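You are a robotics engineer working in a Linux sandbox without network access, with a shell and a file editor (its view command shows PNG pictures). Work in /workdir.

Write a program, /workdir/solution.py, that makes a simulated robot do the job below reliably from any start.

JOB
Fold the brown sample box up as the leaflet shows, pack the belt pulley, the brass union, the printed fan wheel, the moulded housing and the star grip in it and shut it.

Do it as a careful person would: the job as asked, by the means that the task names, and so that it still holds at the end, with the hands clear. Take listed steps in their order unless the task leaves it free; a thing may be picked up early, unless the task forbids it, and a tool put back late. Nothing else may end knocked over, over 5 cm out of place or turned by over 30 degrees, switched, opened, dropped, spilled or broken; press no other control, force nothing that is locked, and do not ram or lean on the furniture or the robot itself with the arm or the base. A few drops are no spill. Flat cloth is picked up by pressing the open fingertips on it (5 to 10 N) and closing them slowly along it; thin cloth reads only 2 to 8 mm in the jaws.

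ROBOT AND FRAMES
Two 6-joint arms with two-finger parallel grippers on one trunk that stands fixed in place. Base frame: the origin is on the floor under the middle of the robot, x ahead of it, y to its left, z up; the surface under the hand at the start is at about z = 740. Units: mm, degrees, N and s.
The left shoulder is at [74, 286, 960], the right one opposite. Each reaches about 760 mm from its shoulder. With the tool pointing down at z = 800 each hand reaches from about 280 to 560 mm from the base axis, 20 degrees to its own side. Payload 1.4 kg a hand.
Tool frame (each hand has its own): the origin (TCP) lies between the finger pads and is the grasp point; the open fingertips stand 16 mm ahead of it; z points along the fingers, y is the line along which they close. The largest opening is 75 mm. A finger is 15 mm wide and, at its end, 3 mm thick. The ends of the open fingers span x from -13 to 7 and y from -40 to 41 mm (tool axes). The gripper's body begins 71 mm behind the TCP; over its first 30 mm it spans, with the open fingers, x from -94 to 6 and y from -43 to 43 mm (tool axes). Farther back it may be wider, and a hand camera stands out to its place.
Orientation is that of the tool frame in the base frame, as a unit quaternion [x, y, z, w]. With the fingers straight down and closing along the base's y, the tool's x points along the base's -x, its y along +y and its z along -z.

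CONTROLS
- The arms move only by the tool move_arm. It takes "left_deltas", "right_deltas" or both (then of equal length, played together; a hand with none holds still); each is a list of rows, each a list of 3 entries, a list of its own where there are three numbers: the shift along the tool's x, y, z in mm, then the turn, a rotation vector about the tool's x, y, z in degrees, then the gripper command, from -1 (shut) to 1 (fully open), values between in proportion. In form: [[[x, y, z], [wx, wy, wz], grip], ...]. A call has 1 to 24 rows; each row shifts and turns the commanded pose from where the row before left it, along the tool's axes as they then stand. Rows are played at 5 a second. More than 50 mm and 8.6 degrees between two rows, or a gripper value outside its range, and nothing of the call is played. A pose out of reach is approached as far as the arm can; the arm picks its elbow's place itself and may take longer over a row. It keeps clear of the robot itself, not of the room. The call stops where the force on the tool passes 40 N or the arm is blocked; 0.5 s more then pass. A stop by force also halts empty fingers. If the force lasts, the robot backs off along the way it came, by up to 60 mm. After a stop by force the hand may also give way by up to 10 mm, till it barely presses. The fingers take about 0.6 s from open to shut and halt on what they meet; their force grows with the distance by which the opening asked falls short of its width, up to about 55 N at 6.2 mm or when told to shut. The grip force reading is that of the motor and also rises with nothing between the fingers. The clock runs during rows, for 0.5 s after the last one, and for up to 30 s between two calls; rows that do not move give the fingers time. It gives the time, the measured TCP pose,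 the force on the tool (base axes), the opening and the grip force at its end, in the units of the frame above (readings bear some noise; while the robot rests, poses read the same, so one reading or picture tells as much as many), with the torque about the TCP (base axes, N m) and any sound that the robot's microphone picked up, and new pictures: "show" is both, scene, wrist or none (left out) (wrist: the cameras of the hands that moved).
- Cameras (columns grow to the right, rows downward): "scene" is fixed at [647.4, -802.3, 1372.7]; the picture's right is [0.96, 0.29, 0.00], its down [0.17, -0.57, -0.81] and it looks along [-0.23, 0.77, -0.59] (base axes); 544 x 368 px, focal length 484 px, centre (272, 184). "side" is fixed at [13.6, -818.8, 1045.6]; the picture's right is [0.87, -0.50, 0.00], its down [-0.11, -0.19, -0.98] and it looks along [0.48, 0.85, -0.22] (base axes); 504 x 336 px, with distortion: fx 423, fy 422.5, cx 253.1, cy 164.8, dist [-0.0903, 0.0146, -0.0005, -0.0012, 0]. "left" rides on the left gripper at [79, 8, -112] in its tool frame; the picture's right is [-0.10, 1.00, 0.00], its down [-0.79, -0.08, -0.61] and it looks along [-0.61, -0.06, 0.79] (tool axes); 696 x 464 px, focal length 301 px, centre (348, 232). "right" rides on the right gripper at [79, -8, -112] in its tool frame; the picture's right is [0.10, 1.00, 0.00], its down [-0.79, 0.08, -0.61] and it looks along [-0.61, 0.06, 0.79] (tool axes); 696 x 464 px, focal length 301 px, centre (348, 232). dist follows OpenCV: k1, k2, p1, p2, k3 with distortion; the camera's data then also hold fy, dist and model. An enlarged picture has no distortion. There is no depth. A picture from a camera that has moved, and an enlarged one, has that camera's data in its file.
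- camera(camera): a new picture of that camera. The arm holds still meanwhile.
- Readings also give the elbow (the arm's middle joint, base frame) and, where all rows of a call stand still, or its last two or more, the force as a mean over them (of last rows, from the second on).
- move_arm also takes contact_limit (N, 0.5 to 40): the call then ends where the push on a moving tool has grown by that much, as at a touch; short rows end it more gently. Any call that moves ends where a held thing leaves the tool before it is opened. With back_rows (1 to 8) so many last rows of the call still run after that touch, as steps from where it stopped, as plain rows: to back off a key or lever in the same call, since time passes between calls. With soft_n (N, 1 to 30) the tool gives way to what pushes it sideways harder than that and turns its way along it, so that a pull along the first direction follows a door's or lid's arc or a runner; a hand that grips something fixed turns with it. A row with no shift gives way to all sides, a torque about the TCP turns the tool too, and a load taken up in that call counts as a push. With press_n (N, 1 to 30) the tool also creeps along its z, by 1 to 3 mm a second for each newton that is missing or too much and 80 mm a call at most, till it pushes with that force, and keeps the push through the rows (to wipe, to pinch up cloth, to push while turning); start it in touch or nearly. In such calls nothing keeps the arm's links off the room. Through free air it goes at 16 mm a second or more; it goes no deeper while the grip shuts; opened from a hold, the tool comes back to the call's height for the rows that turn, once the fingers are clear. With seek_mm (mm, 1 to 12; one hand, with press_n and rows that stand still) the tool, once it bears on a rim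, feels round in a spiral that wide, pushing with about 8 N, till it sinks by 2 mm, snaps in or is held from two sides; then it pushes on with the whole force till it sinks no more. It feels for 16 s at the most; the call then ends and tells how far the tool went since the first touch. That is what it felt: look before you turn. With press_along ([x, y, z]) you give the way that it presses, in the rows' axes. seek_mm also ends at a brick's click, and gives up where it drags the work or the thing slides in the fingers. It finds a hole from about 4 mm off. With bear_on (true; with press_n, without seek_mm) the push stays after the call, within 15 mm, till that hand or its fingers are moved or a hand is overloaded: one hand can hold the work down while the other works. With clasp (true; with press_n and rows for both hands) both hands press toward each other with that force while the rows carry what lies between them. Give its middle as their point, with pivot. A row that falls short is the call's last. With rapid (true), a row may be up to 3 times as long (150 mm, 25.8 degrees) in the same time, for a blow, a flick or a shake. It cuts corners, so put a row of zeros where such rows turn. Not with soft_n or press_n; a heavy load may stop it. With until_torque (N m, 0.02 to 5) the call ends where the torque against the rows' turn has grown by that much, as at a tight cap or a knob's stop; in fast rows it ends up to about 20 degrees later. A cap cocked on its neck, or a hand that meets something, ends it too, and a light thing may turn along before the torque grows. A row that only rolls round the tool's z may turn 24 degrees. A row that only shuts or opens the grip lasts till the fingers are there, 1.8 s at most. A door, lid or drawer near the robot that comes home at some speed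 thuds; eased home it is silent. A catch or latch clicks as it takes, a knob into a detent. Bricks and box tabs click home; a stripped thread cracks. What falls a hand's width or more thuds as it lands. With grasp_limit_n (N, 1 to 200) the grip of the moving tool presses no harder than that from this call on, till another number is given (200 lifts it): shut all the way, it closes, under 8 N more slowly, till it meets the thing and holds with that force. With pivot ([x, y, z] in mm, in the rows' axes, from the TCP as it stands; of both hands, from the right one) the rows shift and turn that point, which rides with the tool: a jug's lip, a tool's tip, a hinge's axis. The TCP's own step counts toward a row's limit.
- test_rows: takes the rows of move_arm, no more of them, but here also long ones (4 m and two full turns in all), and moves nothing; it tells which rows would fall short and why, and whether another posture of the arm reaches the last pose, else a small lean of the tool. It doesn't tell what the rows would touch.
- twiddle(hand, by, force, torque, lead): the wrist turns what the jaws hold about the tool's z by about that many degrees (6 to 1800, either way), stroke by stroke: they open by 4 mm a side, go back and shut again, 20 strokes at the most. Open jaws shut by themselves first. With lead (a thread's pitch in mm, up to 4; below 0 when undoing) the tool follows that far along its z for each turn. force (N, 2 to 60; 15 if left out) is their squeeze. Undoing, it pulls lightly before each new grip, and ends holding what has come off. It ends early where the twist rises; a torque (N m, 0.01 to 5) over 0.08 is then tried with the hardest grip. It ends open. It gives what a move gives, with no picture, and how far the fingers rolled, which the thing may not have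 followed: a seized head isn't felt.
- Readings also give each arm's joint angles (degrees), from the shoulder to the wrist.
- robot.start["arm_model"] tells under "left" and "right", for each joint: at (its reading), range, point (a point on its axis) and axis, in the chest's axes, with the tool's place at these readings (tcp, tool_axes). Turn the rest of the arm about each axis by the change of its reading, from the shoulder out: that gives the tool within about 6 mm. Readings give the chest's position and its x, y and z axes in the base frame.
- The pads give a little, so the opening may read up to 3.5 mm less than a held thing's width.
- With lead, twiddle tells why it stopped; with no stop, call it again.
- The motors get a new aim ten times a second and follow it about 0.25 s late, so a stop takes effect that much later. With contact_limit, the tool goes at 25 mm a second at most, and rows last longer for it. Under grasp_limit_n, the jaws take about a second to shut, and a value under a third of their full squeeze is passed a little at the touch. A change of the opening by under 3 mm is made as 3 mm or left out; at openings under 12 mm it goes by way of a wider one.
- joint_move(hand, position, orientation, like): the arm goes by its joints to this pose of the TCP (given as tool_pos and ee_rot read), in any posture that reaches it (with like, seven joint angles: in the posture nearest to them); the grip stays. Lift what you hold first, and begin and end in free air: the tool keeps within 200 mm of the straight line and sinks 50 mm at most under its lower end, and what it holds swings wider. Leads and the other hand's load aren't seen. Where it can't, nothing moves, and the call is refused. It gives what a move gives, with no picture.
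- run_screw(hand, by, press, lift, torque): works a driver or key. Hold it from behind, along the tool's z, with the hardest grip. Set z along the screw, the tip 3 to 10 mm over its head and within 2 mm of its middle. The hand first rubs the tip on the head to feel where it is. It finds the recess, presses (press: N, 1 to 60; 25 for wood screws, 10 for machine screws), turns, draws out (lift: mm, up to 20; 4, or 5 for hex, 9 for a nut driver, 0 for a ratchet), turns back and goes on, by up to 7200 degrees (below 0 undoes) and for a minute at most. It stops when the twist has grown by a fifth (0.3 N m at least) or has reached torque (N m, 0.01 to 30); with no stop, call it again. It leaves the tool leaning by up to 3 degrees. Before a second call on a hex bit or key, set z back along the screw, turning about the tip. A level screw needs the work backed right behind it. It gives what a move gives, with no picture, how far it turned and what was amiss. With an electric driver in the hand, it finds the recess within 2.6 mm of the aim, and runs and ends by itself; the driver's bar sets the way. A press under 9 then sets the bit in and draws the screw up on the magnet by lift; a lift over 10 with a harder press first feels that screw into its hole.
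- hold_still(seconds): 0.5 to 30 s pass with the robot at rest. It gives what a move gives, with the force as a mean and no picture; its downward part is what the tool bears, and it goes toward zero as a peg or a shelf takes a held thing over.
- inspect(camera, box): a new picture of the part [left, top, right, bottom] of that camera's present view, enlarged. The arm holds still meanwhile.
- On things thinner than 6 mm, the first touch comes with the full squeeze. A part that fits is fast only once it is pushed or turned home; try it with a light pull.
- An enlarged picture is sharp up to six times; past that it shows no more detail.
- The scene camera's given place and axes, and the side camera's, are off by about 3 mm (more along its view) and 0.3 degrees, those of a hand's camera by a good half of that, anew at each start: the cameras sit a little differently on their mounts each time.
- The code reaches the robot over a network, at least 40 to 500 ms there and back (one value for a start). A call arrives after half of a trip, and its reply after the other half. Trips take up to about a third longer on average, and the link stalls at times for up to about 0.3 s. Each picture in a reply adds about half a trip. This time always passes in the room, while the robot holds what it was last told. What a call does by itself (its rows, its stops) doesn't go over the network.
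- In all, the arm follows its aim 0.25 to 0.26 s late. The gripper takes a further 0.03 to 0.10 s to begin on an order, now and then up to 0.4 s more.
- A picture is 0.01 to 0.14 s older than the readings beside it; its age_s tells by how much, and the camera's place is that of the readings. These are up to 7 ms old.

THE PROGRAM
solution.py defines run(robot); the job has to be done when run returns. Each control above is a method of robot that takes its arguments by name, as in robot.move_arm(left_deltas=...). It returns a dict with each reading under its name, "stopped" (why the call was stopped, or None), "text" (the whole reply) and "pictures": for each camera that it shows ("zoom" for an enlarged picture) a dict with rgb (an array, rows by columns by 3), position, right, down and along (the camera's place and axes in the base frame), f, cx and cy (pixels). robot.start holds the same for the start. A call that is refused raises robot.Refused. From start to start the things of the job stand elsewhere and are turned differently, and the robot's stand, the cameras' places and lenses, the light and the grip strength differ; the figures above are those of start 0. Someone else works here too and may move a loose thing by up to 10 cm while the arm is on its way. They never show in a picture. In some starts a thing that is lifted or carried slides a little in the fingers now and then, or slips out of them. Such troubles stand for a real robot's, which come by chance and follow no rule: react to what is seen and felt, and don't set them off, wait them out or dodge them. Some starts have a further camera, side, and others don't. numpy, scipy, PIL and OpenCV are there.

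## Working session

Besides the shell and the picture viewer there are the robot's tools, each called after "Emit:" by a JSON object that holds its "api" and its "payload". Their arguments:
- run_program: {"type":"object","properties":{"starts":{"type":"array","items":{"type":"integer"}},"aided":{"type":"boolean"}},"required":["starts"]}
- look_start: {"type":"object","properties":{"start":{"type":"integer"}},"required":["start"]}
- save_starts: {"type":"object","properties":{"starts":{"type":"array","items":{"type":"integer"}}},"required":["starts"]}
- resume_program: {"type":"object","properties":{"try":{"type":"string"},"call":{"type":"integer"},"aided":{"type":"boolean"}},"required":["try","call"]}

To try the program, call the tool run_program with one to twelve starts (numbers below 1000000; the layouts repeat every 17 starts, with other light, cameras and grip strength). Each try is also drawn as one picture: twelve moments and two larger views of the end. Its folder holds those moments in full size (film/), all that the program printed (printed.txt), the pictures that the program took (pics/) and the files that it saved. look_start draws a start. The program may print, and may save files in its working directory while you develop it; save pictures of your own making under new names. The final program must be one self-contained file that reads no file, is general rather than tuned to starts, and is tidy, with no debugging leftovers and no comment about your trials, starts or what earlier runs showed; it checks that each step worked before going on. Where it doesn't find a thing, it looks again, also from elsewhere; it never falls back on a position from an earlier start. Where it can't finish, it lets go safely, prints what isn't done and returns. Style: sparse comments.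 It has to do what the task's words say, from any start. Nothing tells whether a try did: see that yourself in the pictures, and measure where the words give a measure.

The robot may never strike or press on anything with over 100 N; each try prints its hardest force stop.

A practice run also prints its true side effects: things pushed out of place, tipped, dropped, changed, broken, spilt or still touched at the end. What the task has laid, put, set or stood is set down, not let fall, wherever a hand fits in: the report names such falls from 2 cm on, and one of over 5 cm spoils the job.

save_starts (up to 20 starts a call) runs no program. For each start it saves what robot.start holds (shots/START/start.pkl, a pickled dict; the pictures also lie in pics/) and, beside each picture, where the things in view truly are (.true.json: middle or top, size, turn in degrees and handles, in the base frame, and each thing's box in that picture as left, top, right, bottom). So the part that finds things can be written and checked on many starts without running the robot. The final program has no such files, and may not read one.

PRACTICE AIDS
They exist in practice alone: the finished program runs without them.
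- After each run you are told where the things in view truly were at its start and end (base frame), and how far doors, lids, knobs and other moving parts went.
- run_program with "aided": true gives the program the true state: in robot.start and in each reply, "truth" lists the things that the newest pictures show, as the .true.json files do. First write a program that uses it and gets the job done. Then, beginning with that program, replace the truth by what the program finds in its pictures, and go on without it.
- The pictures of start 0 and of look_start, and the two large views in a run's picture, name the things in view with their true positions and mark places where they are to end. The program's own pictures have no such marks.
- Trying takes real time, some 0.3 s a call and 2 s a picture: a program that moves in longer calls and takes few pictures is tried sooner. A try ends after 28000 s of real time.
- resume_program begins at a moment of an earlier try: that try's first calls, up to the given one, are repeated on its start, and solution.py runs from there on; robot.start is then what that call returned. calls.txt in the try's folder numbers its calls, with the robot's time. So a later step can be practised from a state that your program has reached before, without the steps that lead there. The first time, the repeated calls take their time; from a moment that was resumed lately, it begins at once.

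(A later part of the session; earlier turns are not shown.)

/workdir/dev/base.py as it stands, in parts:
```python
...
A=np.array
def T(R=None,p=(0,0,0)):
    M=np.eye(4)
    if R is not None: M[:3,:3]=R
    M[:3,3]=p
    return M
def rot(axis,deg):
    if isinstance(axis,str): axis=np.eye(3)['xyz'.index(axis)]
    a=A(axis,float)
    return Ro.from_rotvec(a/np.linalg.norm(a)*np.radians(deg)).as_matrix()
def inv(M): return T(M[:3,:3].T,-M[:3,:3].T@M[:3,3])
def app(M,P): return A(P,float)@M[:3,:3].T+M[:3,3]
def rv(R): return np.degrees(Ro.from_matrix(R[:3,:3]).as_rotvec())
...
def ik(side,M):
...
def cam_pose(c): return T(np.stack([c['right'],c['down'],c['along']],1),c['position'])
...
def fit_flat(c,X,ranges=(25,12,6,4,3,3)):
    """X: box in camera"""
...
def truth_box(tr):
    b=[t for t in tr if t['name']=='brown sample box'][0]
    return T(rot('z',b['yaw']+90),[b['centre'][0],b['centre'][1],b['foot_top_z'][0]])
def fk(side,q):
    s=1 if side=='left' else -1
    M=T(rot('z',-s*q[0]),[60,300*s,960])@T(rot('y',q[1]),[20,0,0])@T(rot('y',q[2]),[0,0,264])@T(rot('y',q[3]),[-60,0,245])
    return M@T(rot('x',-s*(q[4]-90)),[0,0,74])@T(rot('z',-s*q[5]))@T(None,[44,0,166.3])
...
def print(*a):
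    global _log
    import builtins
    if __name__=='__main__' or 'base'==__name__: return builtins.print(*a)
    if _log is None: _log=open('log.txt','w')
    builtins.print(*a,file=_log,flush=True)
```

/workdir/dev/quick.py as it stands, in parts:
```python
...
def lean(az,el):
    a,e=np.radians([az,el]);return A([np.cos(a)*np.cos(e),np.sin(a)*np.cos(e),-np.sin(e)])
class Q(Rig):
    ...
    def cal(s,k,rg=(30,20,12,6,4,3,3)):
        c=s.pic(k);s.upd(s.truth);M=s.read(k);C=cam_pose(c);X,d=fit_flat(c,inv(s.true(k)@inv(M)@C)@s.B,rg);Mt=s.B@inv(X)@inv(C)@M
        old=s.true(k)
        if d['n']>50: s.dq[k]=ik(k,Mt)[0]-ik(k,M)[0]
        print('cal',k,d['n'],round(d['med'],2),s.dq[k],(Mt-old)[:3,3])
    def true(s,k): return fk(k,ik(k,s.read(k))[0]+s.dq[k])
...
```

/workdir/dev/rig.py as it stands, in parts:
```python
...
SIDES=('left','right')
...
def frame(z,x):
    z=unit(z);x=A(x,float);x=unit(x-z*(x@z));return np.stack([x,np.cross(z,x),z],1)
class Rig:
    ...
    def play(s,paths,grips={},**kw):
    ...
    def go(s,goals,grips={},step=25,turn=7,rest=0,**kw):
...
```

```bash
cd /workdir; cat dev/base.py dev/rig.py dev/quick.py dev/e2.py; cat dev/mk.sh dev/lg dev/sheet.py
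```

```text
import numpy as np, cv2, time
from scipy.spatial.transform import Rotation as Ro
np.set_printoptions(precision=1,suppress=True,linewidth=200)
A=np.array
def T(R=None,p=(0,0,0)):
    M=np.eye(4)
    if R is not None: M[:3,:3]=R
    M[:3,3]=p
    return M
def rot(axis,deg):
    if isinstance(axis,str): axis=np.eye(3)['xyz'.index(axis)]
    a=A(axis,float)
    return Ro.from_rotvec(a/np.linalg.norm(a)*np.radians(deg)).as_matrix()
def inv(M): return T(M[:3,:3].T,-M[:3,:3].T@M[:3,3])
def app(M,P): return A(P,float)@M[:3,:3].T+M[:3,3]
def rv(R): return np.degrees(Ro.from_matrix(R[:3,:3]).as_rotvec())
def unit(v):
    v=A(v,float);return v/np.linalg.norm(v)
def about(axis,deg,p):
    R=rot(axis,deg);return T(R,A(p,float)-R@A(p,float))
def ik(side,M):
    s=1 if side=='left' else -1
    R=M[:3,:3];z=R[:,2];W=app(M,[-44,0,-166.3])-[60,300*s,960]
    az=np.arctan2(W[1],W[0]);r=A([np.cos(az),np.sin(az),0]);n=A([-r[1],r[0],0])
    th=np.arctan2(z@r,z[2])%(2*np.pi);lat=np.arcsin(np.clip(z@n,-1,1))
    a=np.hypot(W[0],W[1])-20-74*np.sin(th);b=W[2]-74*np.cos(th);d=np.hypot(a,b)
    c=(d*d-264**2-252.2**2)/(2*264*252.2);e=np.arccos(np.clip(c,-1,1))
    q2=np.arctan2(a,b)-np.arctan2(252.2*np.sin(e),264+252.2*np.cos(e))
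    x0=r*np.cos(th)-A([0,0,1])*np.sin(th)
    q6=np.arctan2(np.cross(x0,R[:,0])@z,x0@R[:,0])
    q3=np.degrees(e)+13.76;q2=np.degrees(q2)
    return A([-s*np.degrees(az),q2,q3,np.degrees(th)-q2-q3,90+s*np.degrees(lat),-s*np.degrees(q6)]),516.2-d
def cam_pose(c): return T(np.stack([c['right'],c['down'],c['along']],1),c['position'])
def project(c,Pc):
    x=Pc[...,0]/Pc[...,2];y=Pc[...,1]/Pc[...,2]
    if 'dist' in c:
        k=c['dist'];r=x*x+y*y;g=1+k[0]*r+k[1]*r*r+k[4]*r**3
        x,y=x*g+2*k[2]*x*y+k[3]*(r+2*x*x),y*g+k[2]*(r+2*y*y)+2*k[3]*x*y
    return np.stack([c['cx']+c['f']*x,c['cy']+c.get('fy',c['f'])*y],-1)-.5
HALF=[(-163.9,0),(-163.9,32),(-166.9,34),(-166.9,65.5),(-163.9,67.5),(-163.9,85.1),(-115,87.8),(-115,92.5),None,(-124.6,94.5),(-124.6,125),(-104,134.5),(-66.3,134.5),(-66.3,136.5),(66.3,136.5),(66.3,134.5),(100,134.5),(119.1,125),(119.1,94.5),None,(121,87.8),(126,98),(135,108),(147,118),(162,125.3),(223,125.3),(235,87.8),(243,87.8),(243,82.5),(280.5,72),(280.5,0)]
def outline(step=4):
    P=[];N=[];I=[]
    for s in (1,-1):
        for i,(a,b) in enumerate(zip(HALF,HALF[1:])):
            if a is None or b is None: continue
            a=A(a);b=A(b);L=np.linalg.norm(b-a)
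            if L<9: continue
            d=(b-a)/L
            for t in np.linspace(2.5,L-2.5,max(2,int(L/step))):
                p=a+d*t;P.append([p[0],s*p[1],0]);N.append([-d[1],s*d[0],0]);I.append(i)
    return A(P),A(N),A(I)
def chroma(rgb):
    f=cv2.GaussianBlur(rgb.astype(np.float32),(0,0),.6)
    return (f[...,0]-f[...,1]),f.sum(-1)/3
def sample(im,m): return cv2.remap(im,m[...,0].astype(np.float32),m[...,1].astype(np.float32),cv2.INTER_LINEAR,borderMode=cv2.BORDER_CONSTANT,borderValue=np.nan)
def fit_flat(c,X,ranges=(25,12,6,4,3,3)):
    """X: box in camera"""
    P0,N,I=outline();ch,lum=chroma(c['rgb']);g=ch/(lum+10)
    for rg in ranges:
        eye=inv(X)[:3,3];P=P0.copy();P[:,2]=np.where(((eye-P0)*N).sum(1)>0,0,2.8)
        Pc=app(X,P);m=project(c,Pc);tg=project(c,app(X,P+np.cross(N,[0,0,1])))-m
        n=np.stack([tg[:,1],-tg[:,0]],1);n/=np.linalg.norm(n,axis=1)[:,None]
        n*=np.sign(((project(c,app(X,P+N))-m)*n).sum(1))[:,None]
        ts=np.arange(-rg-3,rg+3.1,.5);S=m[:,None]+n[:,None]*ts[None,:,None];v=sample(g,S);w=sample(ch,S)
        ins=v[:,:-12];out=v[:,12:];dd=w[:,4:-8]-w[:,8:-4]
        sc=np.where((ins>.07)&(out<-.1),dd,-1);sc=np.nan_to_num(sc,nan=-1);k=sc.argmax(1);ok=(sc.max(1)>5)&(Pc[:,2]>20)
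        ar=np.arange(len(k));wi=w[ar,k];wo=w[ar,k+12];win=np.stack([w[ar,k+j] for j in range(13)],1)
        fr=np.clip((win-wo[:,None])/(wi-wo+1e-6)[:,None],0,1);off=ts[k]+.5*(fr.sum(1)-.5)
        q=m+n*off[:,None]
        for it in range(4):
            r=((project(c,app(X,P))-q)*n).sum(1)[ok];J=[]
            for j in range(6):
                d=np.zeros(6);d[j]=.01;X2=X@T(Ro.from_rotvec(d[3:]/100).as_matrix(),d[:3]);J.append((((project(c,app(X2,P))-q)*n).sum(1)[ok]-r)/.01)
            J=A(J).T;s=max(.4,np.median(abs(r))*1.5);W=1/(1+(r/s)**2)
            d=-np.linalg.solve(J.T@(J*W[:,None])+1e-3*np.eye(6),J.T@(W*r));X=X@T(Ro.from_rotvec(d[3:]/100).as_matrix(),d[:3])
    scale=((project(c,app(X,P+N))-m)*n).sum(1)
    return X,dict(n=ok.sum(),med=np.median(abs(r)),res=-r/scale[ok],I=I[ok],P=P[ok],m=m[ok],scale=scale[ok])
def truth_box(tr):
    b=[t for t in tr if t['name']=='brown sample box'][0]
    return T(rot('z',b['yaw']+90),[b['centre'][0],b['centre'][1],b['foot_top_z'][0]])
def fk(side,q):
    s=1 if side=='left' else -1
    M=T(rot('z',-s*q[0]),[60,300*s,960])@T(rot('y',q[1]),[20,0,0])@T(rot('y',q[2]),[0,0,264])@T(rot('y',q[3]),[-60,0,245])
    return M@T(rot('x',-s*(q[4]-90)),[0,0,74])@T(rot('z',-s*q[5]))@T(None,[44,0,166.3])
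KQ=A([80,80,80,10,10,10.])
def jac(k,q,pt):
    p=app(fk(k,q),pt);return A([(app(fk(k,q+d*.01),pt)-p)/np.radians(.01)/1000 for d in np.eye(6)]).T
_log=None
def print(*a):
    global _log
    import builtins
    if __name__=='__main__' or 'base'==__name__: return builtins.print(*a)
    if _log is None: _log=open('log.txt','w')
    builtins.print(*a,file=_log,flush=True)
import pickle
SIDES=('left','right')
def blend(M0,M1,t,pt=(0,0,0)):
    R=M0[:3,:3]@Ro.from_rotvec(Ro.from_matrix(M0[:3,:3].T@M1[:3,:3]).as_rotvec()*t).as_matrix()
    return T(R,app(M0,pt)*(1-t)+app(M1,pt)*t-R@A(pt,float))
def frame(z,x):
    z=unit(z);x=A(x,float);x=unit(x-z*(x@z));return np.stack([x,np.cross(z,x),z],1)
class Rig:
    def __init__(s,robot):
        s.robot=robot;s.r=robot.start;s.cmd={k:s.read(k) for k in SIDES};s.grip={k:float(np.clip(s.r[k+'_width']/37.5-1,-1,1)) for k in SIDES}
        s.n=0;s.rec=[]
    def read(s,k): return T(Ro.from_quat(s.r[k+'_ee_rot']).as_matrix(),s.r[k+'_tool_pos'])
    def force(s,k): return A(s.r.get(k+'_mean force',s.r[k+'_ft_force']))
    def play(s,paths,grips={},**kw):
        n=max(len(p) for p in paths.values())
        for i in range(0,n,24):
            a={}
            for k,p in paths.items():
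                rows=[];M=s.cmd[k]
                for j in range(i,min(n,i+24)):
                    N=p[min(j,len(p)-1)];D=inv(M)@N;M=N
                    g=grips.get(k,s.grip[k]);g=g[min(j,len(g)-1)] if isinstance(g,list) else g
                    rows.append([D[:3,3].tolist(),rv(D).tolist(),float(g)])
                a[k+'_deltas']=rows;s.cmd[k]=M;s.grip[k]=g
            k2=dict(kw)
            if i+24<n: k2.pop('show',None)
            s.r=s.robot.move_arm(**a,**k2);s.n+=1;s.rec.append(({k:v for k,v in s.r.items() if k not in('pictures','text')},dict(s.cmd)));pickle.dump(s.rec,open('rec.pkl','wb'))
            if s.r['stopped']:
                print('STOP',s.n,s.r['stopped'][:200])
                for k in paths: s.cmd[k]=s.read(k)
                return False
        return True
    def go(s,goals,grips={},step=25,turn=7,rest=0,**kw):
        goals={k:(v if isinstance(v,list) else [v]) for k,v in goals.items()}
        m=max(len(v) for v in goals.values());paths={k:[] for k in goals};cur={k:s.cmd[k] for k in goals}
        for j in range(m):
            nx={k:v[min(j,len(v)-1)] for k,v in goals.items()}
            n=max(1,*[int(np.ceil(max(np.linalg.norm(nx[k][:3,3]-cur[k][:3,3])/step,np.linalg.norm(rv(inv(cur[k])@nx[k]))/turn))) for k in goals])
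            for k in goals: paths[k]+=[blend(cur[k],nx[k],(i+1)/n) for i in range(n)]
            cur=nx
        for k in goals: paths[k]+=[cur[k]]*rest
        return s.play(paths,grips,**kw)
    def pic(s,cam,box=None):
        s.n+=1
        r=s.robot.camera(camera=cam) if box is None else s.robot.inspect(camera=cam,box=[int(x) for x in box])
        s.truth=r.get('truth');return r['pictures'][cam if box is None else 'zoom']
    def zoom(s,cam,P,size):
        c=s.robot.start['pictures'][cam];Pc=app(inv(cam_pose(c)),P);m=project(c,Pc);h=size/2*c['f']/Pc[2];H,W=c['rgb'].shape[:2]
        return s.pic(cam,[max(0,m[0]-h*W/H),max(0,m[1]-h),min(W,m[0]+h*W/H),min(H,m[1]+h)])
TIP=A([0,0,16.])
def tool(p,z,x,pt=TIP):
    R=frame(z,x);return T(R,A(p,float)-R@A(pt,float))
def lean(az,el):
    a,e=np.radians([az,el]);return A([np.cos(a)*np.cos(e),np.sin(a)*np.cos(e),-np.sin(e)])
class Q(Rig):
    def __init__(s,robot):
        super().__init__(robot);s.dq={k:np.zeros(6) for k in SIDES};s.B=truth_box(robot.start['truth']);s.ang={};s.upd(robot.start['truth'])
    def upd(s,tr):
        for t in tr or []:
            if 'now' in t: s.ang[t['name'][17:]]=t['now']
            if t['name']=='brown sample box': s.B=truth_box(tr)
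    def cal(s,k,rg=(30,20,12,6,4,3,3)):
        c=s.pic(k);s.upd(s.truth);M=s.read(k);C=cam_pose(c);X,d=fit_flat(c,inv(s.true(k)@inv(M)@C)@s.B,rg);Mt=s.B@inv(X)@inv(C)@M
        old=s.true(k)
        if d['n']>50: s.dq[k]=ik(k,Mt)[0]-ik(k,M)[0]
        print('cal',k,d['n'],round(d['med'],2),s.dq[k],(Mt-old)[:3,3])
    def true(s,k): return fk(k,ik(k,s.read(k))[0]+s.dq[k])
    def to(s,k,Mb):
        F=None
        if isinstance(Mb,tuple): Mb,F,pt=Mb
        q,m=ik(k,s.B@Mb)
        if F is not None: q=q+np.degrees(jac(k,q,pt).T@(s.B[:3,:3]@F)/KQ)
        if m<3 or abs(q[3])>87 or abs(q[5])>117: print('LIMIT',k,q,m)
        return fk(k,q-s.dq[k])
    def mv(s,goals,grips={},**kw):
        r=s.go({k:[s.to(k,M) for M in (v if isinstance(v,list) else [v])] for k,v in goals.items()},grips,**kw);s.upd(s.r.get('truth'));return r
    def rep(s,tag,k,pt=TIP,names=(),see=None):
        if see is not None: s.zoom(see[0],app(s.B,see[1]),see[2]);s.upd(s.truth)
        print(s.n,tag,'tip',app(inv(s.B)@s.true(k),pt),'lag',app(s.read(k),pt)-app(s.cmd[k],pt),'F',s.force(k),'B',s.B[:3,3],{n:s.ang.get(n) for n in names})
def run(robot):
    g=Q(robot);g.cal('left');g.cal('right');print(robot.start['pictures']['side']['position'])
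    H=lambda z,f=0:(tool([30,-80,z],lean(-90,50),[-1,0,0]),A([-f*.1,0,-f]),TIP)
    N=['right side','right front ear'];E='right front ear';k='right'
    for w,el,n in ((0,82,5),(30,88,5)):
        pt=[0,-2,16] if not w else [0,w/2,16]
        def L(u,z,fv=0,fz=0): return (tool([u,-110,z],lean(0,el),[0,-1,0],pt),A([fv,0,fz]),pt)
        if w==0:
            g.mv({k:L(-135,120),'left':H(120)},{'left':-1,k:w/37.5-1})
            g.mv({k:L(-135,30),'left':H(40)},rest=1);g.cal('left');g.cal('right')
            g.mv({'left':[H(4),H(2,17)]},rest=2,step=12);g.rep('hold','left')
        else: g.mv({k:L(-135,30)},{k:w/37.5-1},rest=1);g.cal(k)
        g.mv({k:[L(-134,2),L(-134,2,0,-3)]},rest=2,step=8);g.rep(f'down',k,pt,names=N)
        g.mv({k:[L(-125,2,3,-3),L(-125,2,n,-2)]},rest=2,step=8);g.rep(f'in',k,pt,names=N,see=('side',[-125,-110,8],70))
        for a in range(0,70,3):
            th=np.radians(g.ang[E]);c,s=np.cos(th),np.sin(th);p=1+min(2,g.ang[E]*.07)
            P=[-66-58.5*np.cos(np.radians(a)),2+58.5*np.sin(np.radians(a))]
            g.mv({k:L(*P,n*c+p*s,-n*s+p*c)},rest=1,step=2.5);g.rep(f'up {a}',k,pt,names=N,see=('side',[P[0],-110,P[1]],70) if a%6==0 and a else None)
            if a>10 and (g.ang[E]<np.degrees(th)-2): break
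        else:
            g.mv({k:[L(-66-58.5*c,58*s),L(-140,58*s)]},rest=2,step=8);g.rep('off',k,pt,names=N);break
#!/bin/bash
cd /workdir; cat "$@" > solution.py; python3 -c "import ast;ast.parse(open('solution.py').read())"
#!/bin/bash
cd /workdir; date; d=$(ls -d runs/* | tail -${1:-1}); for x in $d; do echo == $x; cat $x/log.txt $x/printed.txt; done
import sys,glob,cv2,numpy as np,os
run=sorted(glob.glob('/workdir/runs/'+(sys.argv[1] if sys.argv[1]!='.' else '')+'*'))[-1];pat=sys.argv[2];sel=sys.argv[3] if len(sys.argv)>3 else ':';cols=int(sys.argv[4]) if len(sys.argv)>4 else 4
f=sorted(glob.glob(run+'/film/*.png')) if pat=='film' else sorted([x for p in pat.split(',') for x in glob.glob(run+'/pics/*'+p+'*.png')],key=lambda x:int(os.path.basename(x).split('_')[0]))
if sel.startswith('n'): 
    a,b=[int(x) for x in sel[1:].split('-')];f=[x for x in f if a<=int(os.path.basename(x).split('_')[0])<=b]
else: f=eval('f['+sel+']') if ':' in sel else [f[int(i)] for i in sel.split(',')]
w=min(696,1600//cols);h=w*2//3;ims=[]
for x in f:
    im=cv2.resize(cv2.imread(x),(w,h),interpolation=cv2.INTER_AREA);cv2.putText(im,os.path.basename(x)[:-4],(3,15),0,.5,(0,0,255),1);ims.append(im)
while len(ims)%cols: ims.append(ims[0]*0)
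cv2.imwrite('/workdir/tmp/a.png',np.vstack([np.hstack(ims[i:i+cols]) for i in range(0,len(ims),cols)]));print(run,len(f))
```

View /workdir/start0/pics/000_scene.png

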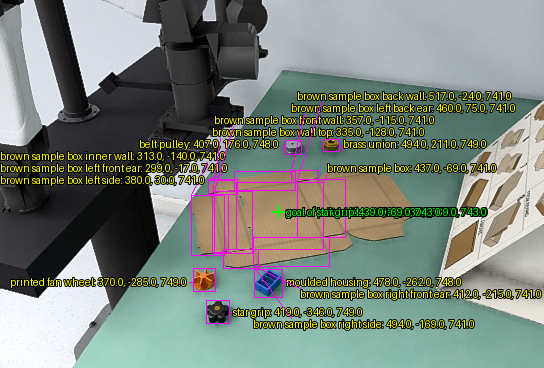

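```bash
cd /workdir; ls tmp pics shots/0 shots/0/pics runs/011_start4 runs/011_start4/pics; cat shots/0/pics/*left*.true.json | head -c 5000
```

```text
pics:

runs/011_start4:
calls.txt
film
film.png
log.txt
pics
printed.txt
rec.pkl
solution.py

runs/011_start4/pics:
000_left.json
000_left.png
000_right.json
000_right.png
000_scene.json
000_scene.png
000_side.json
000_side.png
001_left.json
001_left.png
002_right.json
002_right.png
006_left.json
006_left.png
007_right.json
007_right.png
013_zoom.json
013_zoom.png
018_zoom.json
018_zoom.png
021_zoom.json
021_zoom.png
025_zoom.json
025_zoom.png
029_zoom.json
029_zoom.png
032_zoom.json
032_zoom.png
036_zoom.json
036_zoom.png
040_zoom.json
040_zoom.png
043_zoom.json
043_zoom.png
047_zoom.json
047_zoom.png
051_zoom.json
051_zoom.png
054_zoom.json
054_zoom.png

shots/0:
pics
start.pkl

shots/0/pics:
000_left.json
000_left.png
000_left.true.json
000_right.json
000_right.png
000_right.true.json
000_scene.json
000_scene.png
000_scene.true.json
000_side.json
000_side.png
000_side.true.json

tmp:
a.png
b.png
k.py
rect.py
res.pkl
t2.py
t3.py
t4.py
t5.py
tr.py
{"time_s": 0.0, "things": [{"name": "brown sample box", "centre": [437.0, -69.0, 741.0], "size": [183.0, 138.0, 3.0], "yaw": -60.0, "tilt": 0, "foot_top_z": [740.0, 743.0], "box": [189, 161, 361, 289]}, {"name": "belt pulley", "centre": [407.0, 176.0, 748.0], "size": [38.0, 38.0, 17.0], "yaw": -90.0, "tilt": 0, "foot_top_z": [740.0, 757.0], "box": [446, 180, 482, 214]}, {"name": "brown sample box inside", "top": [439.0, -69.0, 743.0], "size": [156.0, 101.0], "yaw": -60.0}, {"name": "brass union", "centre": [494.0, 211.0, 749.0], "size": [39.0, 34.0, 18.0], "yaw": 12.0, "tilt": 0, "foot_top_z": [740.0, 758.0]}, {"name": "printed fan wheel", "centre": [370.0, -285.0, 749.0], "size":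 [38.0, 38.0, 18.0], "yaw": -102.0, "tilt": 0, "foot_top_z": [740.0, 758.0], "box": [67, 206, 110, 238]}, {"name": "moulded housing", "centre": [478.0, -262.0, 748.0], "size": [40.0, 28.0, 17.0], "yaw": 70.0, "tilt": 0, "foot_top_z": [740.0, 757.0], "box": [134, 268, 172, 292]}, {"name": "star grip", "centre": [419.0, -346.0, 749.0], "size": [35.0, 36.0, 18.0], "yaw": -110.0, "tilt": 0, "foot_top_z": [740.0, 758.0], "box": [53, 243, 91, 269]}, {"name": "brown sample box left front ear", "centre": [299.0, -17.0, 741.0], "handles": [[284.0, -36.0, 741.0]], "moves": "turns", "axis": [-0.5, 0.87, 0.0], "pivot": [323.0, -2.0, 741.0], "now": -0.0, "shut_open": [90.0, 0.0], "box": [251, 101, 318, 162]}, {"name": "brown sample box inner wall", "centre": [313.0, -140.0, 741.0], "handles": [[301.0, -147.0, 741.0]], "moves": "turns", "axis": [-0.5, 0.87, 0.0], "pivot": [332.0, -129.0, 741.0], "now": 0.0, "shut_open": [90.0, 0.0], "box": [122, 94, 251, 215]}, {"name": "brown sample box right front ear", "centre": [412.0, -215.0, 741.0], "handles": [[390.0, -223.0, 741.0]], "moves": "turns", "axis": [-0.5, 0.87, 0.0], "pivot": [437.0, -202.0, 741.0], "now": -0.0, "shut_open": [90.0, 0.0], "box": [136, 215, 190, 258]}, {"name": "brown sample box wall top", "centre": [335.0, -128.0, 741.0], "moves": "turns", "axis": [-0.5, 0.87, 0.0], "pivot": [338.0, -126.0, 741.0], "now": -0.0, "shut_open": [90.0, 0.0], "box": [154, 127, 254, 218]}, {"name": "brown sample box left side", "centre": [380.0, 30.0, 741.0], "moves": "turns", "axis": [0.87, 0.5, 0.0], "pivot": [392.0, 10.0, 741.0], "now": 0.0, "shut_open": [90.0, 0.0], "box": [290, 139, 387, 235]}, {"name": "brown sample box front wall", "centre": [357.0, -115.0, 741.0], "moves": "turns", "axis": [-0.5, 0.87, 0.0], "pivot": [377.0, -104.0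, 741.0], "now": -0.0, "shut_open": [90.0, 0.0], "box": [157, 128, 288, 241]}, {"name": "brown sample box right side", "centre": [494.0, -169.0, 741.0], "moves": "turns", "axis": [-0.87, -0.5, 0.0], "pivot": [482.0, -149.0, 741.0], "now": 0.0, "shut_open": [90.0, 0.0], "box": [172, 242, 210, 272]}, {"name": "brown sample box left back ear", "centre": [460.0, 75.0, 741.0], "handles": [[481.0, 76.0, 741.0]], "moves": "turns", "axis": [0.5, -0.87, 0.0], "pivot": [437.0, 63.0, 741.0], "now": 0.0, "shut_open": [90.0, 0.0], "box": [361, 219, 400, 256]}, {"name": "brown sample box back wall", "centre": [517.0, -24.0, 741.0], "moves": "turns", "axis": [0.5, -0.87, 0.0], "pivot": [497.0, -35.0, 741.0], "now": -0.0, "shut_open": [90.0, 0.0], "box": [273, 236, 379, 308]}]}
```

```bash
cd /workdir
cat > dev/e3.py <<'E'
CAM={k:T(np.stack([[-.1*s,1,0],[-.79,-.08*s,-.61],[-.61,-.06*s,.79]],1),[79,8*s,-112]) for k,s in (('left',1),('right',-1))}
HP=A([[0,40,16],[0,-40,16],[-98,50,-52],[-98,-50,-52],[6,60,-68],[6,-60,-68],[95,20,-110],[95,-20,-110],[-72,0,-190],[-16,0,-190],[-44,0,-240]])
def poses(k,B,n,rng):
    out=[];s=1 if k=='left' else -1
    while len(out)<n:
        z=lean(rng.uniform(-130,40)*s,rng.uniform(35,90));R=frame(z,[-1,0,0])@rot('z',rng.uniform(-150,150))
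        C=T(R)@CAM[k];d=C[:3,2]
        if d[2]>-.55: continue
        P=app(B,[rng.uniform(-60,80),rng.uniform(-40,60)*s,0])-d*rng.uniform(190,280)
        M=T(R,P-C[:3,3]);q,m=ik(k,M);H=app(M,HP)
        if m<15 or m>260 or abs(q[3])>82 or abs(q[5])>112 or not 15<q[4]<165 or H[:,2].min()<785 or H[:,0].min()<165 or H[:,0].max()>620 or (H[:,1]*s).min()<-170: continue
        out.append(q)
    o=[ik(k,HOME[k])[0]]
    while out:
        i=int(np.argmin([abs(q-o[-1]).max() for q in out]));o.append(out.pop(i))
    return o[1:]
HOME={k:T(frame([0,0,-1],[-1,0,0]),[330,s*340,930]) for k,s in (('left',1),('right',-1))}
def jpath(g,k,q1):
    q0=ik(k,g.cmd[k])[0]
    for n in range(2,80):
        P=[fk(k,q0+(q1-q0)*t) for t in np.linspace(0,1,n+1)]
        if all(np.linalg.norm(a[:3,3]-b[:3,3])<40 and np.linalg.norm(rv(inv(a)@b))<8.3 for a,b in zip(P,P[1:])): break
    for M in P: M[2,3]+=max(0,780-app(M,HP)[:,2].min())
    return P[1:]
def run(robot):
    g=Rig(robot);B=truth_box(robot.start['truth']);rng=np.random.default_rng(1);D=[]
    g.go(HOME)
    for k in SIDES:
        for q in poses(k,B,22,rng):
            g.play({k:jpath(g,k,q)},show='wrist');D.append((k,g.r['pictures'][k],{a:b for a,b in g.r.items() if a not in('pictures','truth')},g.cmd[k]))
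        g.play({k:jpath(g,k,ik(k,HOME[k])[0])})
    pickle.dump((B,D),open('cal.pkl','wb'));print(g.r['text'][:1500])
E
dev/mk.sh dev/base.py dev/rig.py dev/quick.py dev/e3.py; python3 - <<'E'
import pickle,glob,json
for n in range(17):
    t=json.load(open(glob.glob(f'/workdir/shots/{n}/pics/000_scene.true.json')[0]))['things']
    print(n,[(x['name'][:5],[int(v) for v in x['centre']],x.get('yaw')) for x in t if 'foot_top_z' in x])
E
```

```text
0 [('brown', [437, -69, 741], -60.0), ('belt ', [407, 176, 748], -90.0), ('brass', [494, 211, 749], 12.0), ('print', [370, -285, 749], -102.0), ('mould', [478, -262, 748], 70.0), ('star ', [419, -346, 749], -110.0)]
1 [('brown', [375, 114, 741], -85.0), ('belt ', [332, 293, 748], -83.0), ('brass', [472, 333, 749], -13.0), ('print', [320, -176, 749], -102.0), ('mould', [460, -194, 748], 52.0), ('star ', [368, -252, 749], -69.0)]
2 [('brown', [339, -88, 741], -63.0), ('belt ', [302, 163, 748], -105.0), ('brass', [423, 174, 749], 13.0), ('print', [252, -282, 749], -109.0), ('mould', [346, -291, 748], 84.0), ('star ', [339, -355, 749], -93.0)]
3 [('brown', [409, 54, 741], -108.0), ('belt ', [294, 273, 748], -103.0), ('brass', [395, 282, 749], 0.0), ('print', [253, -198, 749], -80.0), ('mould', [362, -197, 748], 54.0), ('star ', [304, -349, 749], -100.0)]
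4 [('brown', [415, -12, 741], -87.0), ('belt ', [312, 252, 748], -93.0), ('brass', [420, 229, 749], -16.0), ('print', [243, -194, 749], -96.0), ('mould', [393, -239, 748], 61.0), ('star ', [308, -313, 749], -71.0)]
5 [('brown', [279, 120, 741], -80.0), ('belt ', [248, 306, 748], -101.0), ('brass', [384, 323, 749], 8.0), ('print', [255, -187, 749], -70.0), ('mould', [353, -193, 748], 71.0), ('star ', [307, -301, 749], -94.0)]
6 [('brown', [473, 77, 741], -85.0), ('belt ', [316, 365, 748], -71.0), ('brass', [428, 376, 749], 1.0), ('print', [335, -113, 749], -101.0), ('mould', [439, -145, 748], 111.0), ('star ', [401, -229, 749], -103.0)]
7 [('brown', [347, -33, 741], -110.0), ('belt ', [299, 173, 748], -94.0), ('brass', [406, 222, 749], 9.0), ('print', [250, -296, 749], -75.0), ('mould', [396, -290, 748], 62.0), ('star ', [314, -336, 749], -97.0)]
8 [('brown', [392, -5, 741], -97.0), ('belt ', [305, 290, 748], -91.0), ('brass', [390, 301, 749], -5.0), ('print', [242, -178, 749], -111.0), ('mould', [409, -207, 748], 101.0), ('star ', [349, -298, 749], -94.0)]
9 [('brown', [443, -13, 741], -117.0), ('belt ', [338, 215, 748], -118.0), ('brass', [473, 261, 749], 2.0), ('print', [318, -198, 749], -75.0), ('mould', [461, -244, 748], 85.0), ('star ', [395, -344, 749], -124.0)]
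10 [('brown', [326, 14, 741], -117.0), ('belt ', [267, 270, 748], -84.0), ('brass', [421, 280, 749], -29.0), ('print', [274, -223, 749], -80.0), ('mould', [348, -210, 748], 78.0), ('star ', [343, -292, 749], -113.0)]
11 [('brown', [468, -31, 741], -125.0), ('belt ', [357, 247, 748], -105.0), ('brass', [495, 242, 749], 10.0), ('print', [347, -205, 749], -81.0), ('mould', [489, -260, 748], 79.0), ('star ', [414, -308, 749], -80.0)]
12 [('brown', [384, 44, 741], -88.0), ('belt ', [307, 280, 748], -70.0), ('brass', [472, 298, 749], -17.0), ('print', [322, -202, 749], -103.0), ('mould', [427, -160, 748], 89.0), ('star ', [350, -282, 749], -93.0)]
13 [('brown', [404, -59, 741], -89.0), ('belt ', [320, 217, 748], -58.0), ('brass', [452, 261, 749], -21.0), ('print', [285, -249, 749], -98.0), ('mould', [430, -262, 748], 105.0), ('star ', [356, -331, 749], -88.0)]
14 [('brown', [506, -98, 741], -122.0), ('belt ', [379, 165, 748], -119.0), ('brass', [477, 191, 749], 0.0), ('print', [402, -300, 749], -63.0), ('mould', [479, -280, 748], 83.0), ('star ', [463, -336, 749], -94.0)]
15 [('brown', [355, -99, 741], -64.0), ('belt ', [289, 200, 748], -103.0), ('brass', [389, 201, 749], -5.0), ('print', [292, -302, 749], -95.0), ('mould', [401, -298, 748], 101.0), ('star ', [327, -382, 749], -96.0)]
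16 [('brown', [388, -45, 741], -73.0), ('belt ', [374, 206, 748], -89.0), ('brass', [501, 222, 749], 7.0), ('print', [400, -249, 749], -54.0), ('mould', [460, -258, 748], 77.0), ('star ', [440, -394, 749], -116.0)]
```

Emit:
{"api": "run_program", "payload": {"starts": [0,4,7], "aided": true}}

```text
start 0: the program ran to its end; ended at 80 s after 47 calls; force stops 0; side effects: none; picture: runs/012_start0/film.png
truly, at the start (base frame, mm): brown sample box middle [437.0, -69.0, 741.0], turned -60.0 degrees; belt pulley middle [407.0, 176.0, 748.0], turned -90.0 degrees; brown sample box inside top [439.0, -69.0, 743.0], turned -60.0 degrees; brass union middle [494.0, 211.0, 749.0], turned 12.0 degrees; printed fan wheel middle [370.0, -285.0, 749.0], turned -102.0 degrees; moulded housing middle [478.0, -262.0, 748.0], turned 70.0 degrees; star grip middle [419.0, -346.0, 749.0], turned -110.0 degrees; brown sample box left front ear middle [299.0, -17.0, 741.0], turned to -0.0 degrees (shut 90.0, open 0.0); brown sample box inner wall middle [313.0, -140.0, 741.0], turned to 0.0 degrees (shut 90.0, open 0.0); brown sample box right front ear middle [412.0, -215.0, 741.0], turned to -0.0 degrees (shut 90.0, open 0.0); brown sample box wall top middle [335.0, -128.0, 741.0], turned to -0.0 degrees (shut 90.0, open 0.0); brown sample box left side middle [380.0, 30.0, 741.0], turned to 0.0 degrees (shut 90.0, open 0.0); brown sample box front wall middle [357.0, -115.0, 741.0], turned to -0.0 degrees (shut 90.0, open 0.0); brown sample box right side middle [494.0, -169.0, 741.0], turned to 0.0 degrees (shut 90.0, open 0.0); brown sample box left back ear middle [460.0, 75.0, 741.0], turned to 0.0 degrees (shut 90.0, open 0.0); brown sample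 box back wall middle [517.0, -24.0, 741.0], turned to -0.0 degrees (shut 90.0, open 0.0)
truly, at the end (base frame, mm): brown sample box middle [437.0, -69.0, 741.0], turned -60.0 degrees; belt pulley middle [407.0, 176.0, 748.0], turned -90.0 degrees; brown sample box inside top [439.0, -69.0, 743.0], turned -60.0 degrees; brass union middle [494.0, 211.0, 749.0], turned 12.0 degrees; printed fan wheel middle [370.0, -285.0, 749.0], turned -102.0 degrees; moulded housing middle [478.0, -262.0, 748.0], turned 70.0 degrees; star grip middle [419.0, -346.0, 749.0], turned -110.0 degrees; brown sample box right front ear middle [412.0, -215.0, 741.0], turned to -0.0 degrees (shut 90.0, open 0.0); brown sample box inner wall middle [313.0, -140.0, 741.0], turned to 0.0 degrees (shut 90.0, open 0.0); brown sample box wall top middle [335.0, -128.0, 741.0], turned to -0.0 degrees (shut 90.0, open 0.0); brown sample box front wall middle [357.0, -115.0, 741.0], turned to -0.0 degrees (shut 90.0, open 0.0); brown sample box right side middle [494.0, -169.0, 741.0], turned to 0.0 degrees (shut 90.0, open 0.0); brown sample box left back ear middle [460.0, 75.0, 741.0], turned to 0.0 degrees (shut 90.0, open 0.0); brown sample box left lid wing middle [543.0, 111.0, 741.0], turned to 0.0 degrees (shut 90.0, open 0.0); brown sample box left side middle [380.0, 30.0, 741.0], turned to 0.0 degrees (shut 90.0, open 0.0); brown sample box left front ear middle [299.0, -17.0, 741.0], turned to -0.0 degrees (shut 90.0, open 0.0)
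truly, parts that move: brown sample box left front ear turns from 90 (shut) to 0 (open) degrees: -0 at the start, -0 to -0 on the way, -0 at the end; brown sample box inner wall turns from 90 (shut) to 0 (open) degrees: 0 at the start, 0 to 0 on the way, 0 at the end; brown sample box right front ear turns from 90 (shut) to 0 (open) degrees: -0 at the start, -0 to -0 on the way, -0 at the end; brown sample box wall top turns from 90 (shut) to 0 (open) degrees: -0 at the start, -0 to -0 on the way, -0 at the end; brown sample box left side turns from 90 (shut) to 0 (open) degrees: 0 at the start, 0 to 0 on the way, 0 at the end; brown sample box front wall turns from 90 (shut) to 0 (open) degrees: -0 at the start, -0 to -0 on the way, -0 at the end; brown sample box right side turns from 90 (shut) to 0 (open) degrees: 0 at the start, 0 to 0 on the way, 0 at the end; brown sample box left back ear turns from 90 (shut) to 0 (open) degrees: 0 at the start, 0 to 0 on the way, 0 at the end

start 4: the program ran to its end; ended at 112 s after 47 calls; force stops 0; side effects: none; picture: runs/012_start4/film.png
truly, at the start (base frame, mm): brown sample box middle [415.0, -12.0, 741.0], turned -87.0 degrees; belt pulley middle [312.0, 252.0, 748.0], turned -93.0 degrees; brown sample box inside top [417.0, -12.0, 743.0], turned -87.0 degrees; brass union middle [420.0, 229.0, 749.0], turned -16.0 degrees; printed fan wheel middle [243.0, -194.0, 749.0], turned -96.0 degrees; moulded housing middle [393.0, -239.0, 748.0], turned 61.0 degrees; star grip middle [308.0, -313.0, 749.0], turned -71.0 degrees; brown sample box left front ear middle [314.0, 96.0, 741.0], turned to -0.0 degrees (shut 90.0, open 0.0); brown sample box left side middle [408.0, 102.0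, 741.0], turned to 0.0 degrees (shut 90.0, open 0.0); brown sample box front wall middle [324.0, -18.0, 741.0], turned to -0.0 degrees (shut 90.0, open 0.0); brown sample box wall top middle [298.0, -20.0, 741.0], turned to -0.0 degrees (shut 90.0, open 0.0); brown sample box inner wall middle [272.0, -21.0, 741.0], turned to 0.0 degrees (shut 90.0, open 0.0); brown sample box right front ear middle [328.0, -132.0, 741.0], turned to -0.0 degrees (shut 90.0, open 0.0); brown sample box left back ear middle [499.0, 107.0, 741.0], turned to 0.0 degrees (shut 90.0, open 0.0); brown sample box back wall middle [507.0, -7.0, 741.0], turned to -0.0 degrees (shut 90.0, open 0.0); brown sample box right side middle [422.0, -126.0, 741.0], turned to 0.0 degrees (shut 90.0, open 0.0)
truly, at the end (base frame, mm): brown sample box middle [415.0, -12.0, 741.0], turned -87.0 degrees; belt pulley middle [312.0, 252.0, 748.0], turned -93.0 degrees; brown sample box inside top [417.0, -12.0, 743.0], turned -87.0 degrees; brass union middle [420.0, 229.0, 749.0], turned -16.0 degrees; printed fan wheel middle [243.0, -194.0, 749.0], turned -96.0 degrees; moulded housing middle [393.0, -239.0, 748.0], turned 61.0 degrees; star grip middle [308.0, -313.0, 749.0], turned -71.0 degrees; brown sample box right front ear middle [328.0, -132.0, 741.0], turned to -0.0 degrees (shut 90.0, open 0.0); brown sample box right side middle [422.0, -126.0, 741.0], turned to 0.0 degrees (shut 90.0, open 0.0); brown sample box left front ear middle [314.0, 96.0, 741.0], turned to -0.0 degrees (shut 90.0, open 0.0); brown sample box left side middle [408.0, 102.0, 741.0], turned to 0.0 degrees (shut 90.0, open 0.0); brown sample box right back ear middle [513.0, -121.0, 741.0], turned to 0.0 degrees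 (shut 90.0, open 0.0); brown sample box left back ear middle [499.0, 107.0, 741.0], turned to 0.0 degrees (shut 90.0, open 0.0); brown sample box front wall middle [324.0, -18.0, 741.0], turned to -0.0 degrees (shut 90.0, open 0.0); brown sample box wall top middle [298.0, -20.0, 741.0], turned to -0.0 degrees (shut 90.0, open 0.0); brown sample box inner wall middle [272.0, -21.0, 741.0], turned to 0.0 degrees (shut 90.0, open 0.0)
truly, parts that move: brown sample box left front ear turns from 90 (shut) to 0 (open) degrees: -0 at the start, -0 to -0 on the way, -0 at the end; brown sample box left side turns from 90 (shut) to 0 (open) degrees: 0 at the start, 0 to 0 on the way, 0 at the end; brown sample box front wall turns from 90 (shut) to 0 (open) degrees: -0 at the start, -0 to -0 on the way, -0 at the end; brown sample box wall top turns from 90 (shut) to 0 (open) degrees: -0 at the start, -0 to -0 on the way, -0 at the end; brown sample box inner wall turns from 90 (shut) to 0 (open) degrees: 0 at the start, 0 to 0 on the way, 0 at the end; brown sample box right front ear turns from 90 (shut) to 0 (open) degrees: -0 at the start, -0 to -0 on the way, -0 at the end; brown sample box left back ear turns from 90 (shut) to 0 (open) degrees: 0 at the start, 0 to 0 on the way, 0 at the end; brown sample box back wall turns from 90 (shut) to 0 (open) degrees: -0 at the start, -0 to -0 on the way, -0 at the end

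start 7: the program ran to its end; ended at 85 s after 47 calls; force stops 0; side effects: none; picture: runs/012_start7/film.png
truly, at the start (base frame, mm): brown sample box middle [347.0, -33.0, 741.0], turned -110.0 degrees; belt pulley middle [299.0, 173.0, 748.0], turned -94.0 degrees; brown sample box inside top [348.0, -34.0, 743.0], turned -110.0 degrees; brass union middle [406.0, 222.0, 749.0], turned 9.0 degrees; printed fan wheel middle [250.0, -296.0, 749.0], turned -75.0 degrees; moulded housing middle [396.0, -290.0, 748.0], turned 62.0 degrees; star grip middle [314.0, -336.0, 749.0], turned -97.0 degrees; brown sample box left front ear middle [296.0, 106.0, 741.0], turned to -0.0 degrees (shut 90.0, open 0.0); brown sample box left side middle [385.0, 74.0, 741.0], turned to 0.0 degrees (shut 90.0, open 0.0); brown sample box front wall middle [260.0, -2.0, 741.0], turned to -0.0 degrees (shut 90.0, open 0.0); brown sample box right side middle [308.0, -141.0, 741.0], turned to 0.0 degrees (shut 90.0, open 0.0); brown sample box right back ear middle [394.0, -172.0, 741.0], turned to 0.0 degrees (shut 90.0, open 0.0); brown sample box wall top middle [236.0, 6.0, 741.0], turned to -0.0 degrees (shut 90.0, open 0.0); brown sample box inner wall middle [212.0, 15.0, 741.0], turned to 0.0 degrees (shut 90.0, open 0.0); brown sample box right front ear middle [219.0, -109.0, 741.0], turned to -0.0 degrees (shut 90.0, open 0.0); brown sample box left back ear middle [471.0, 43.0, 741.0], turned to 0.0 degrees (shut 90.0, open 0.0)
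truly, at the end (base frame, mm): brown sample box middle [347.0, -33.0, 741.0], turned -110.0 degrees; belt pulley middle [299.0, 173.0, 748.0], turned -94.0 degrees; brown sample box inside top [348.0, -34.0, 743.0], turned -110.0 degrees; brass union middle [406.0, 222.0, 749.0], turned 9.0 degrees; printed fan wheel middle [250.0, -296.0, 749.0], turned -75.0 degrees; moulded housing middle [396.0, -290.0, 748.0], turned 62.0 degrees; star grip middle [314.0, -336.0, 749.0], turned -97.0 degrees; brown sample box right back ear middle [394.0, -172.0, 741.0], turned to 0.0 degrees (shut 90.0, open 0.0); brown sample box right side middle [308.0, -141.0, 741.0], turned to 0.0 degrees (shut 90.0, open 0.0); brown sample box right lid wing middle [482.0, -193.0, 741.0], turned to 0.0 degrees (shut 90.0, open 0.0); brown sample box left front ear middle [296.0, 106.0, 741.0], turned to -0.0 degrees (shut 90.0, open 0.0); brown sample box right front ear middle [219.0, -109.0, 741.0], turned to -0.0 degrees (shut 90.0, open 0.0); brown sample box left side middle [385.0, 74.0, 741.0], turned to 0.0 degrees (shut 90.0, open 0.0); brown sample box back wall middle [433.0, -65.0, 741.0], turned to -0.0 degrees (shut 90.0, open 0.0); brown sample box lid middle [514.0, -94.0, 741.0], turned to 0.0 degrees (shut 90.0, open 0.0); brown sample box left back ear middle [471.0, 43.0, 741.0], turned to 0.0 degrees (shut 90.0, open 0.0)
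truly, parts that move: brown sample box left front ear turns from 90 (shut) to 0 (open) degrees: -0 at the start, -0 to -0 on the way, -0 at the end; brown sample box left side turns from 90 (shut) to 0 (open) degrees: 0 at the start, 0 to 0 on the way, 0 at the end; brown sample box front wall turns from 90 (shut) to 0 (open) degrees: -0 at the start, -0 to -0 on the way, -0 at the end; brown sample box right side turns from 90 (shut) to 0 (open) degrees: 0 at the start, 0 to 0 on the way, 0 at the end; brown sample box right back ear turns from 90 (shut) to 0 (open) degrees: 0 at the start, 0 to 0 on the way, 0 at the end; brown sample box wall top turns from 90 (shut) to 0 (open) degrees: -0 at the start, -0 to -0 on the way, -0 at the end; brown sample box inner wall turns from 90 (shut) to 0 (open) degrees: 0 at the start, 0 to 0 on the way, 0 at the end; brown sample box right front ear turns from 90 (shut) to 0 (open) degrees: -0 at the start, -0 to -0 on the way, -0 at the end
```

```bash
cd /workdir; dev/lg 1 | cut -c1-400; ls -la --time-style=full-iso runs/01[234]*/cal.pkl; tail -3 runs/014*/calls.txt
```

```text
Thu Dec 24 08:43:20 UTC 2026
== runs/012_start7
clock: 84.9
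left_tool_pos: [332.4, 338.8, 930.2]
left_ee_rot: [0.0, 1.0, -0.003, 0.003]
left_ft_force: [-0.1, 0.3, -0.2]
left_ft_torque: [0.0, -0.08, 0.03]
left_width: 74.9
left_grip_force: 0.1
left_joint angles: [-7.2, 11.0, 0.0, 103.9, 64.9, 89.7, -7.2]
left_elbow: [129.9, 308.9, 1219.1]
right_tool_pos: [330.4, -340.0, 929.2]
right_ee_rot: [-0.003, 1.0, -0.001, -0.002]
right_ft_force: [-0.7, 1.5, -2.3]
right_ft_torque: [-0.12, -0.12, 0.02]
right_width: 74.9
right_grip_force: 0.0
right_joint angles: [-7.1, 11.0, 0.0, 104.1, 65.1, 90.2, -7.4]
right_elbow: [130.0, -309.1, 1219.1]
right joints allow a turn about the tool's z of: [130.0, -110.0]
chest position: [-0.0, 0.0, 960.1]
chest axes: [[1.0, 0.0, 0.0], [0.0, 1.0, 0.0], [0.0, 0.0, 1.0]]
-rw-r--r-- 1 agent agent 42730549 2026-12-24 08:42:58.944706335 +0000 runs/012_start0/cal.pkl
-rw-r--r-- 1 agent agent 42730445 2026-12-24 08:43:13.300788974 +0000 runs/012_start4/cal.pkl
-rw-r--r-- 1 agent agent 42730500 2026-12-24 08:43:02.852788533 +0000 runs/012_start7/cal.pkltail: cannot open 'runs/014*/calls.txt' for reading: No such file or directory
```

```bash
cd /workdir
cat > tmp/c1.py <<'E'
import sys,pickle;sys.path.insert(0,'/workdir/dev')
from base import *
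from scipy.optimize import least_squares
def ex(d): return T(Ro.from_rotvec(np.radians(d[3:])).as_matrix(),d[:3])
def lg(M): return np.r_[M[:3,3],rv(M)]
out={}
for st in (0,4,7):
    B,D=pickle.load(open(f'/workdir/runs/012_start{st}/cal.pkl','rb'))
    O=[]
    for k,c,r,cmd in D:
        M=T(Ro.from_quat(r[k+'_ee_rot']).as_matrix(),r[k+'_tool_pos']);O.append(dict(k=k,c=c,M=M,q=ik(k,M)[0],qc=ik(k,cmd)[0],H=inv(M)@cam_pose(c),F=r[k+'_ft_force'],ja=r[k+'_joint angles']))
    def pred(x,o):
        i=3+12*(o['k']=='right');return inv(fk(o['k'],o['q']+x[i:i+6])@o['H']@ex(x[i+6:i+12]))@B@ex(A([x[0],x[1],0,0,0,x[2]]))
    x=np.zeros(27)
    for rg in ((50,35,25,15,8,4,3),(20,12,8,4,3,3),(10,6,4,3,3)):
        for o in O: o['X'],o['d']=fit_flat(o['c'],pred(x,o),rg)
        G=[o for o in O if o['d']['n']>70 and o['d']['med']<.35]
        def res(x): return np.concatenate([lg(pred(x,o)@inv(o['X']))*[1,1,1,3,3,3] for o in G]+[x*np.r_[.1,.1,.1,[.1]*6,[.5]*3,[5]*3,[.1]*6,[.5]*3,[5]*3]])
        x=least_squares(res,x,loss='soft_l1').x
    print(st,len(G),x[:3],'\n',x[3:15],'\n',x[15:]);R=A([lg(pred(x,o)@inv(o['X'])) for o in G]);np.set_printoptions(precision=2);print(R.std(0),[(o['d']['n'],round(o['d']['med'],2)) for o in O][:22])
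    for o in O: del o['c']['rgb']
    out[st]=(B,O,x)
pickle.dump(out,open('/workdir/tmp/cal1.pkl','wb'))
E
time python3 tmp/c1.py | sed 's/np.int64//g;s/np.float64//g;s/[()]//g'; python3 dev/sheet.py 012_start4 left 1:13 4
```

```text
0 44 [8.4 7.4 1. ] 
 [-1.3  0.   0.5  0.9  1.1 -2.7  0.8 -0.2  4.2  0.1 -0.1 -0.1] 
 [ 1.3 -0.   0.1 -2.   0.   0.4  0.9 -0.3 -2.4 -0.3 -0.1 -0.1]
[2.33 1.25 1.49 0.27 0.49 0.27] [213, 0.14, 144, 0.11, 177, 0.14, 117, 0.11, 163, 0.26, 167, 0.23, 114, 0.08, 118, 0.19, 99, 0.22, 181, 0.18, 195, 0.13, 148, 0.22, 256, 0.18, 136, 0.11, 135, 0.25, 124, 0.08, 130, 0.1, 147, 0.12, 146, 0.09, 185, 0.16, 105, 0.19, 85, 0.06]
4 43 [ 5.21 -6.43 -0.24] 
 [-0.33  0.27 -0.19 -1.56 -2.51 -4.79  1.48 -0.   -3.74 -0.07  0.01 -0.03] 
 [-0.31  0.11  0.1  -0.56  1.75  0.79  0.44 -0.85  1.56 -0.04  0.09  0.05]
[1.53 1.4  1.12 0.24 0.31 0.27] [180, 0.14, 226, 0.17, 176, 0.14, 234, 0.16, 162, 0.18, 234, 0.16, 132, 0.15, 261, 0.16, 128, 0.17, 134, 0.23, 185, 0.19, 156, 0.17, 178, 0.26, 130, 0.13, 111, 0.13, 109, 0.1, 159, 0.11, 200, 0.23, 111, 0.28, 207, 0.21, 122, 0.25, 166, 0.19]
7 42 [ 12.7  -13.42  -2.26] 
 [ 1.56 -0.03 -0.45 -3.78 -2.34  1.09 -0.33 -1.21  4.77 -0.18 -0.08 -0.05] 
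 [-1.59 -0.43  0.82  0.08  2.97 -2.13 -0.01 -0.51 -1.24 -0.19 -0.14 -0.1 ]
[1.84 1.58 1.04 0.29 0.35 0.32] [156, 0.12, 203, 0.29, 204, 0.27, 256, 0.27, 195, 0.35, 231, 0.22, 156, 0.21, 135, 0.14, 163, 0.19, 192, 0.15, 274, 0.22, 162, 0.31, 259, 0.18, 193, 0.16, 201, 0.18, 100, 0.14, 156, 0.25, 208, 0.26, 190, 0.31, 156, 0.2, 187, 0.31, 241, 0.2]
/workdir/runs/012_start4 12
real	0m23.630s
user	0m22.809s
sys	0m0.886s
```

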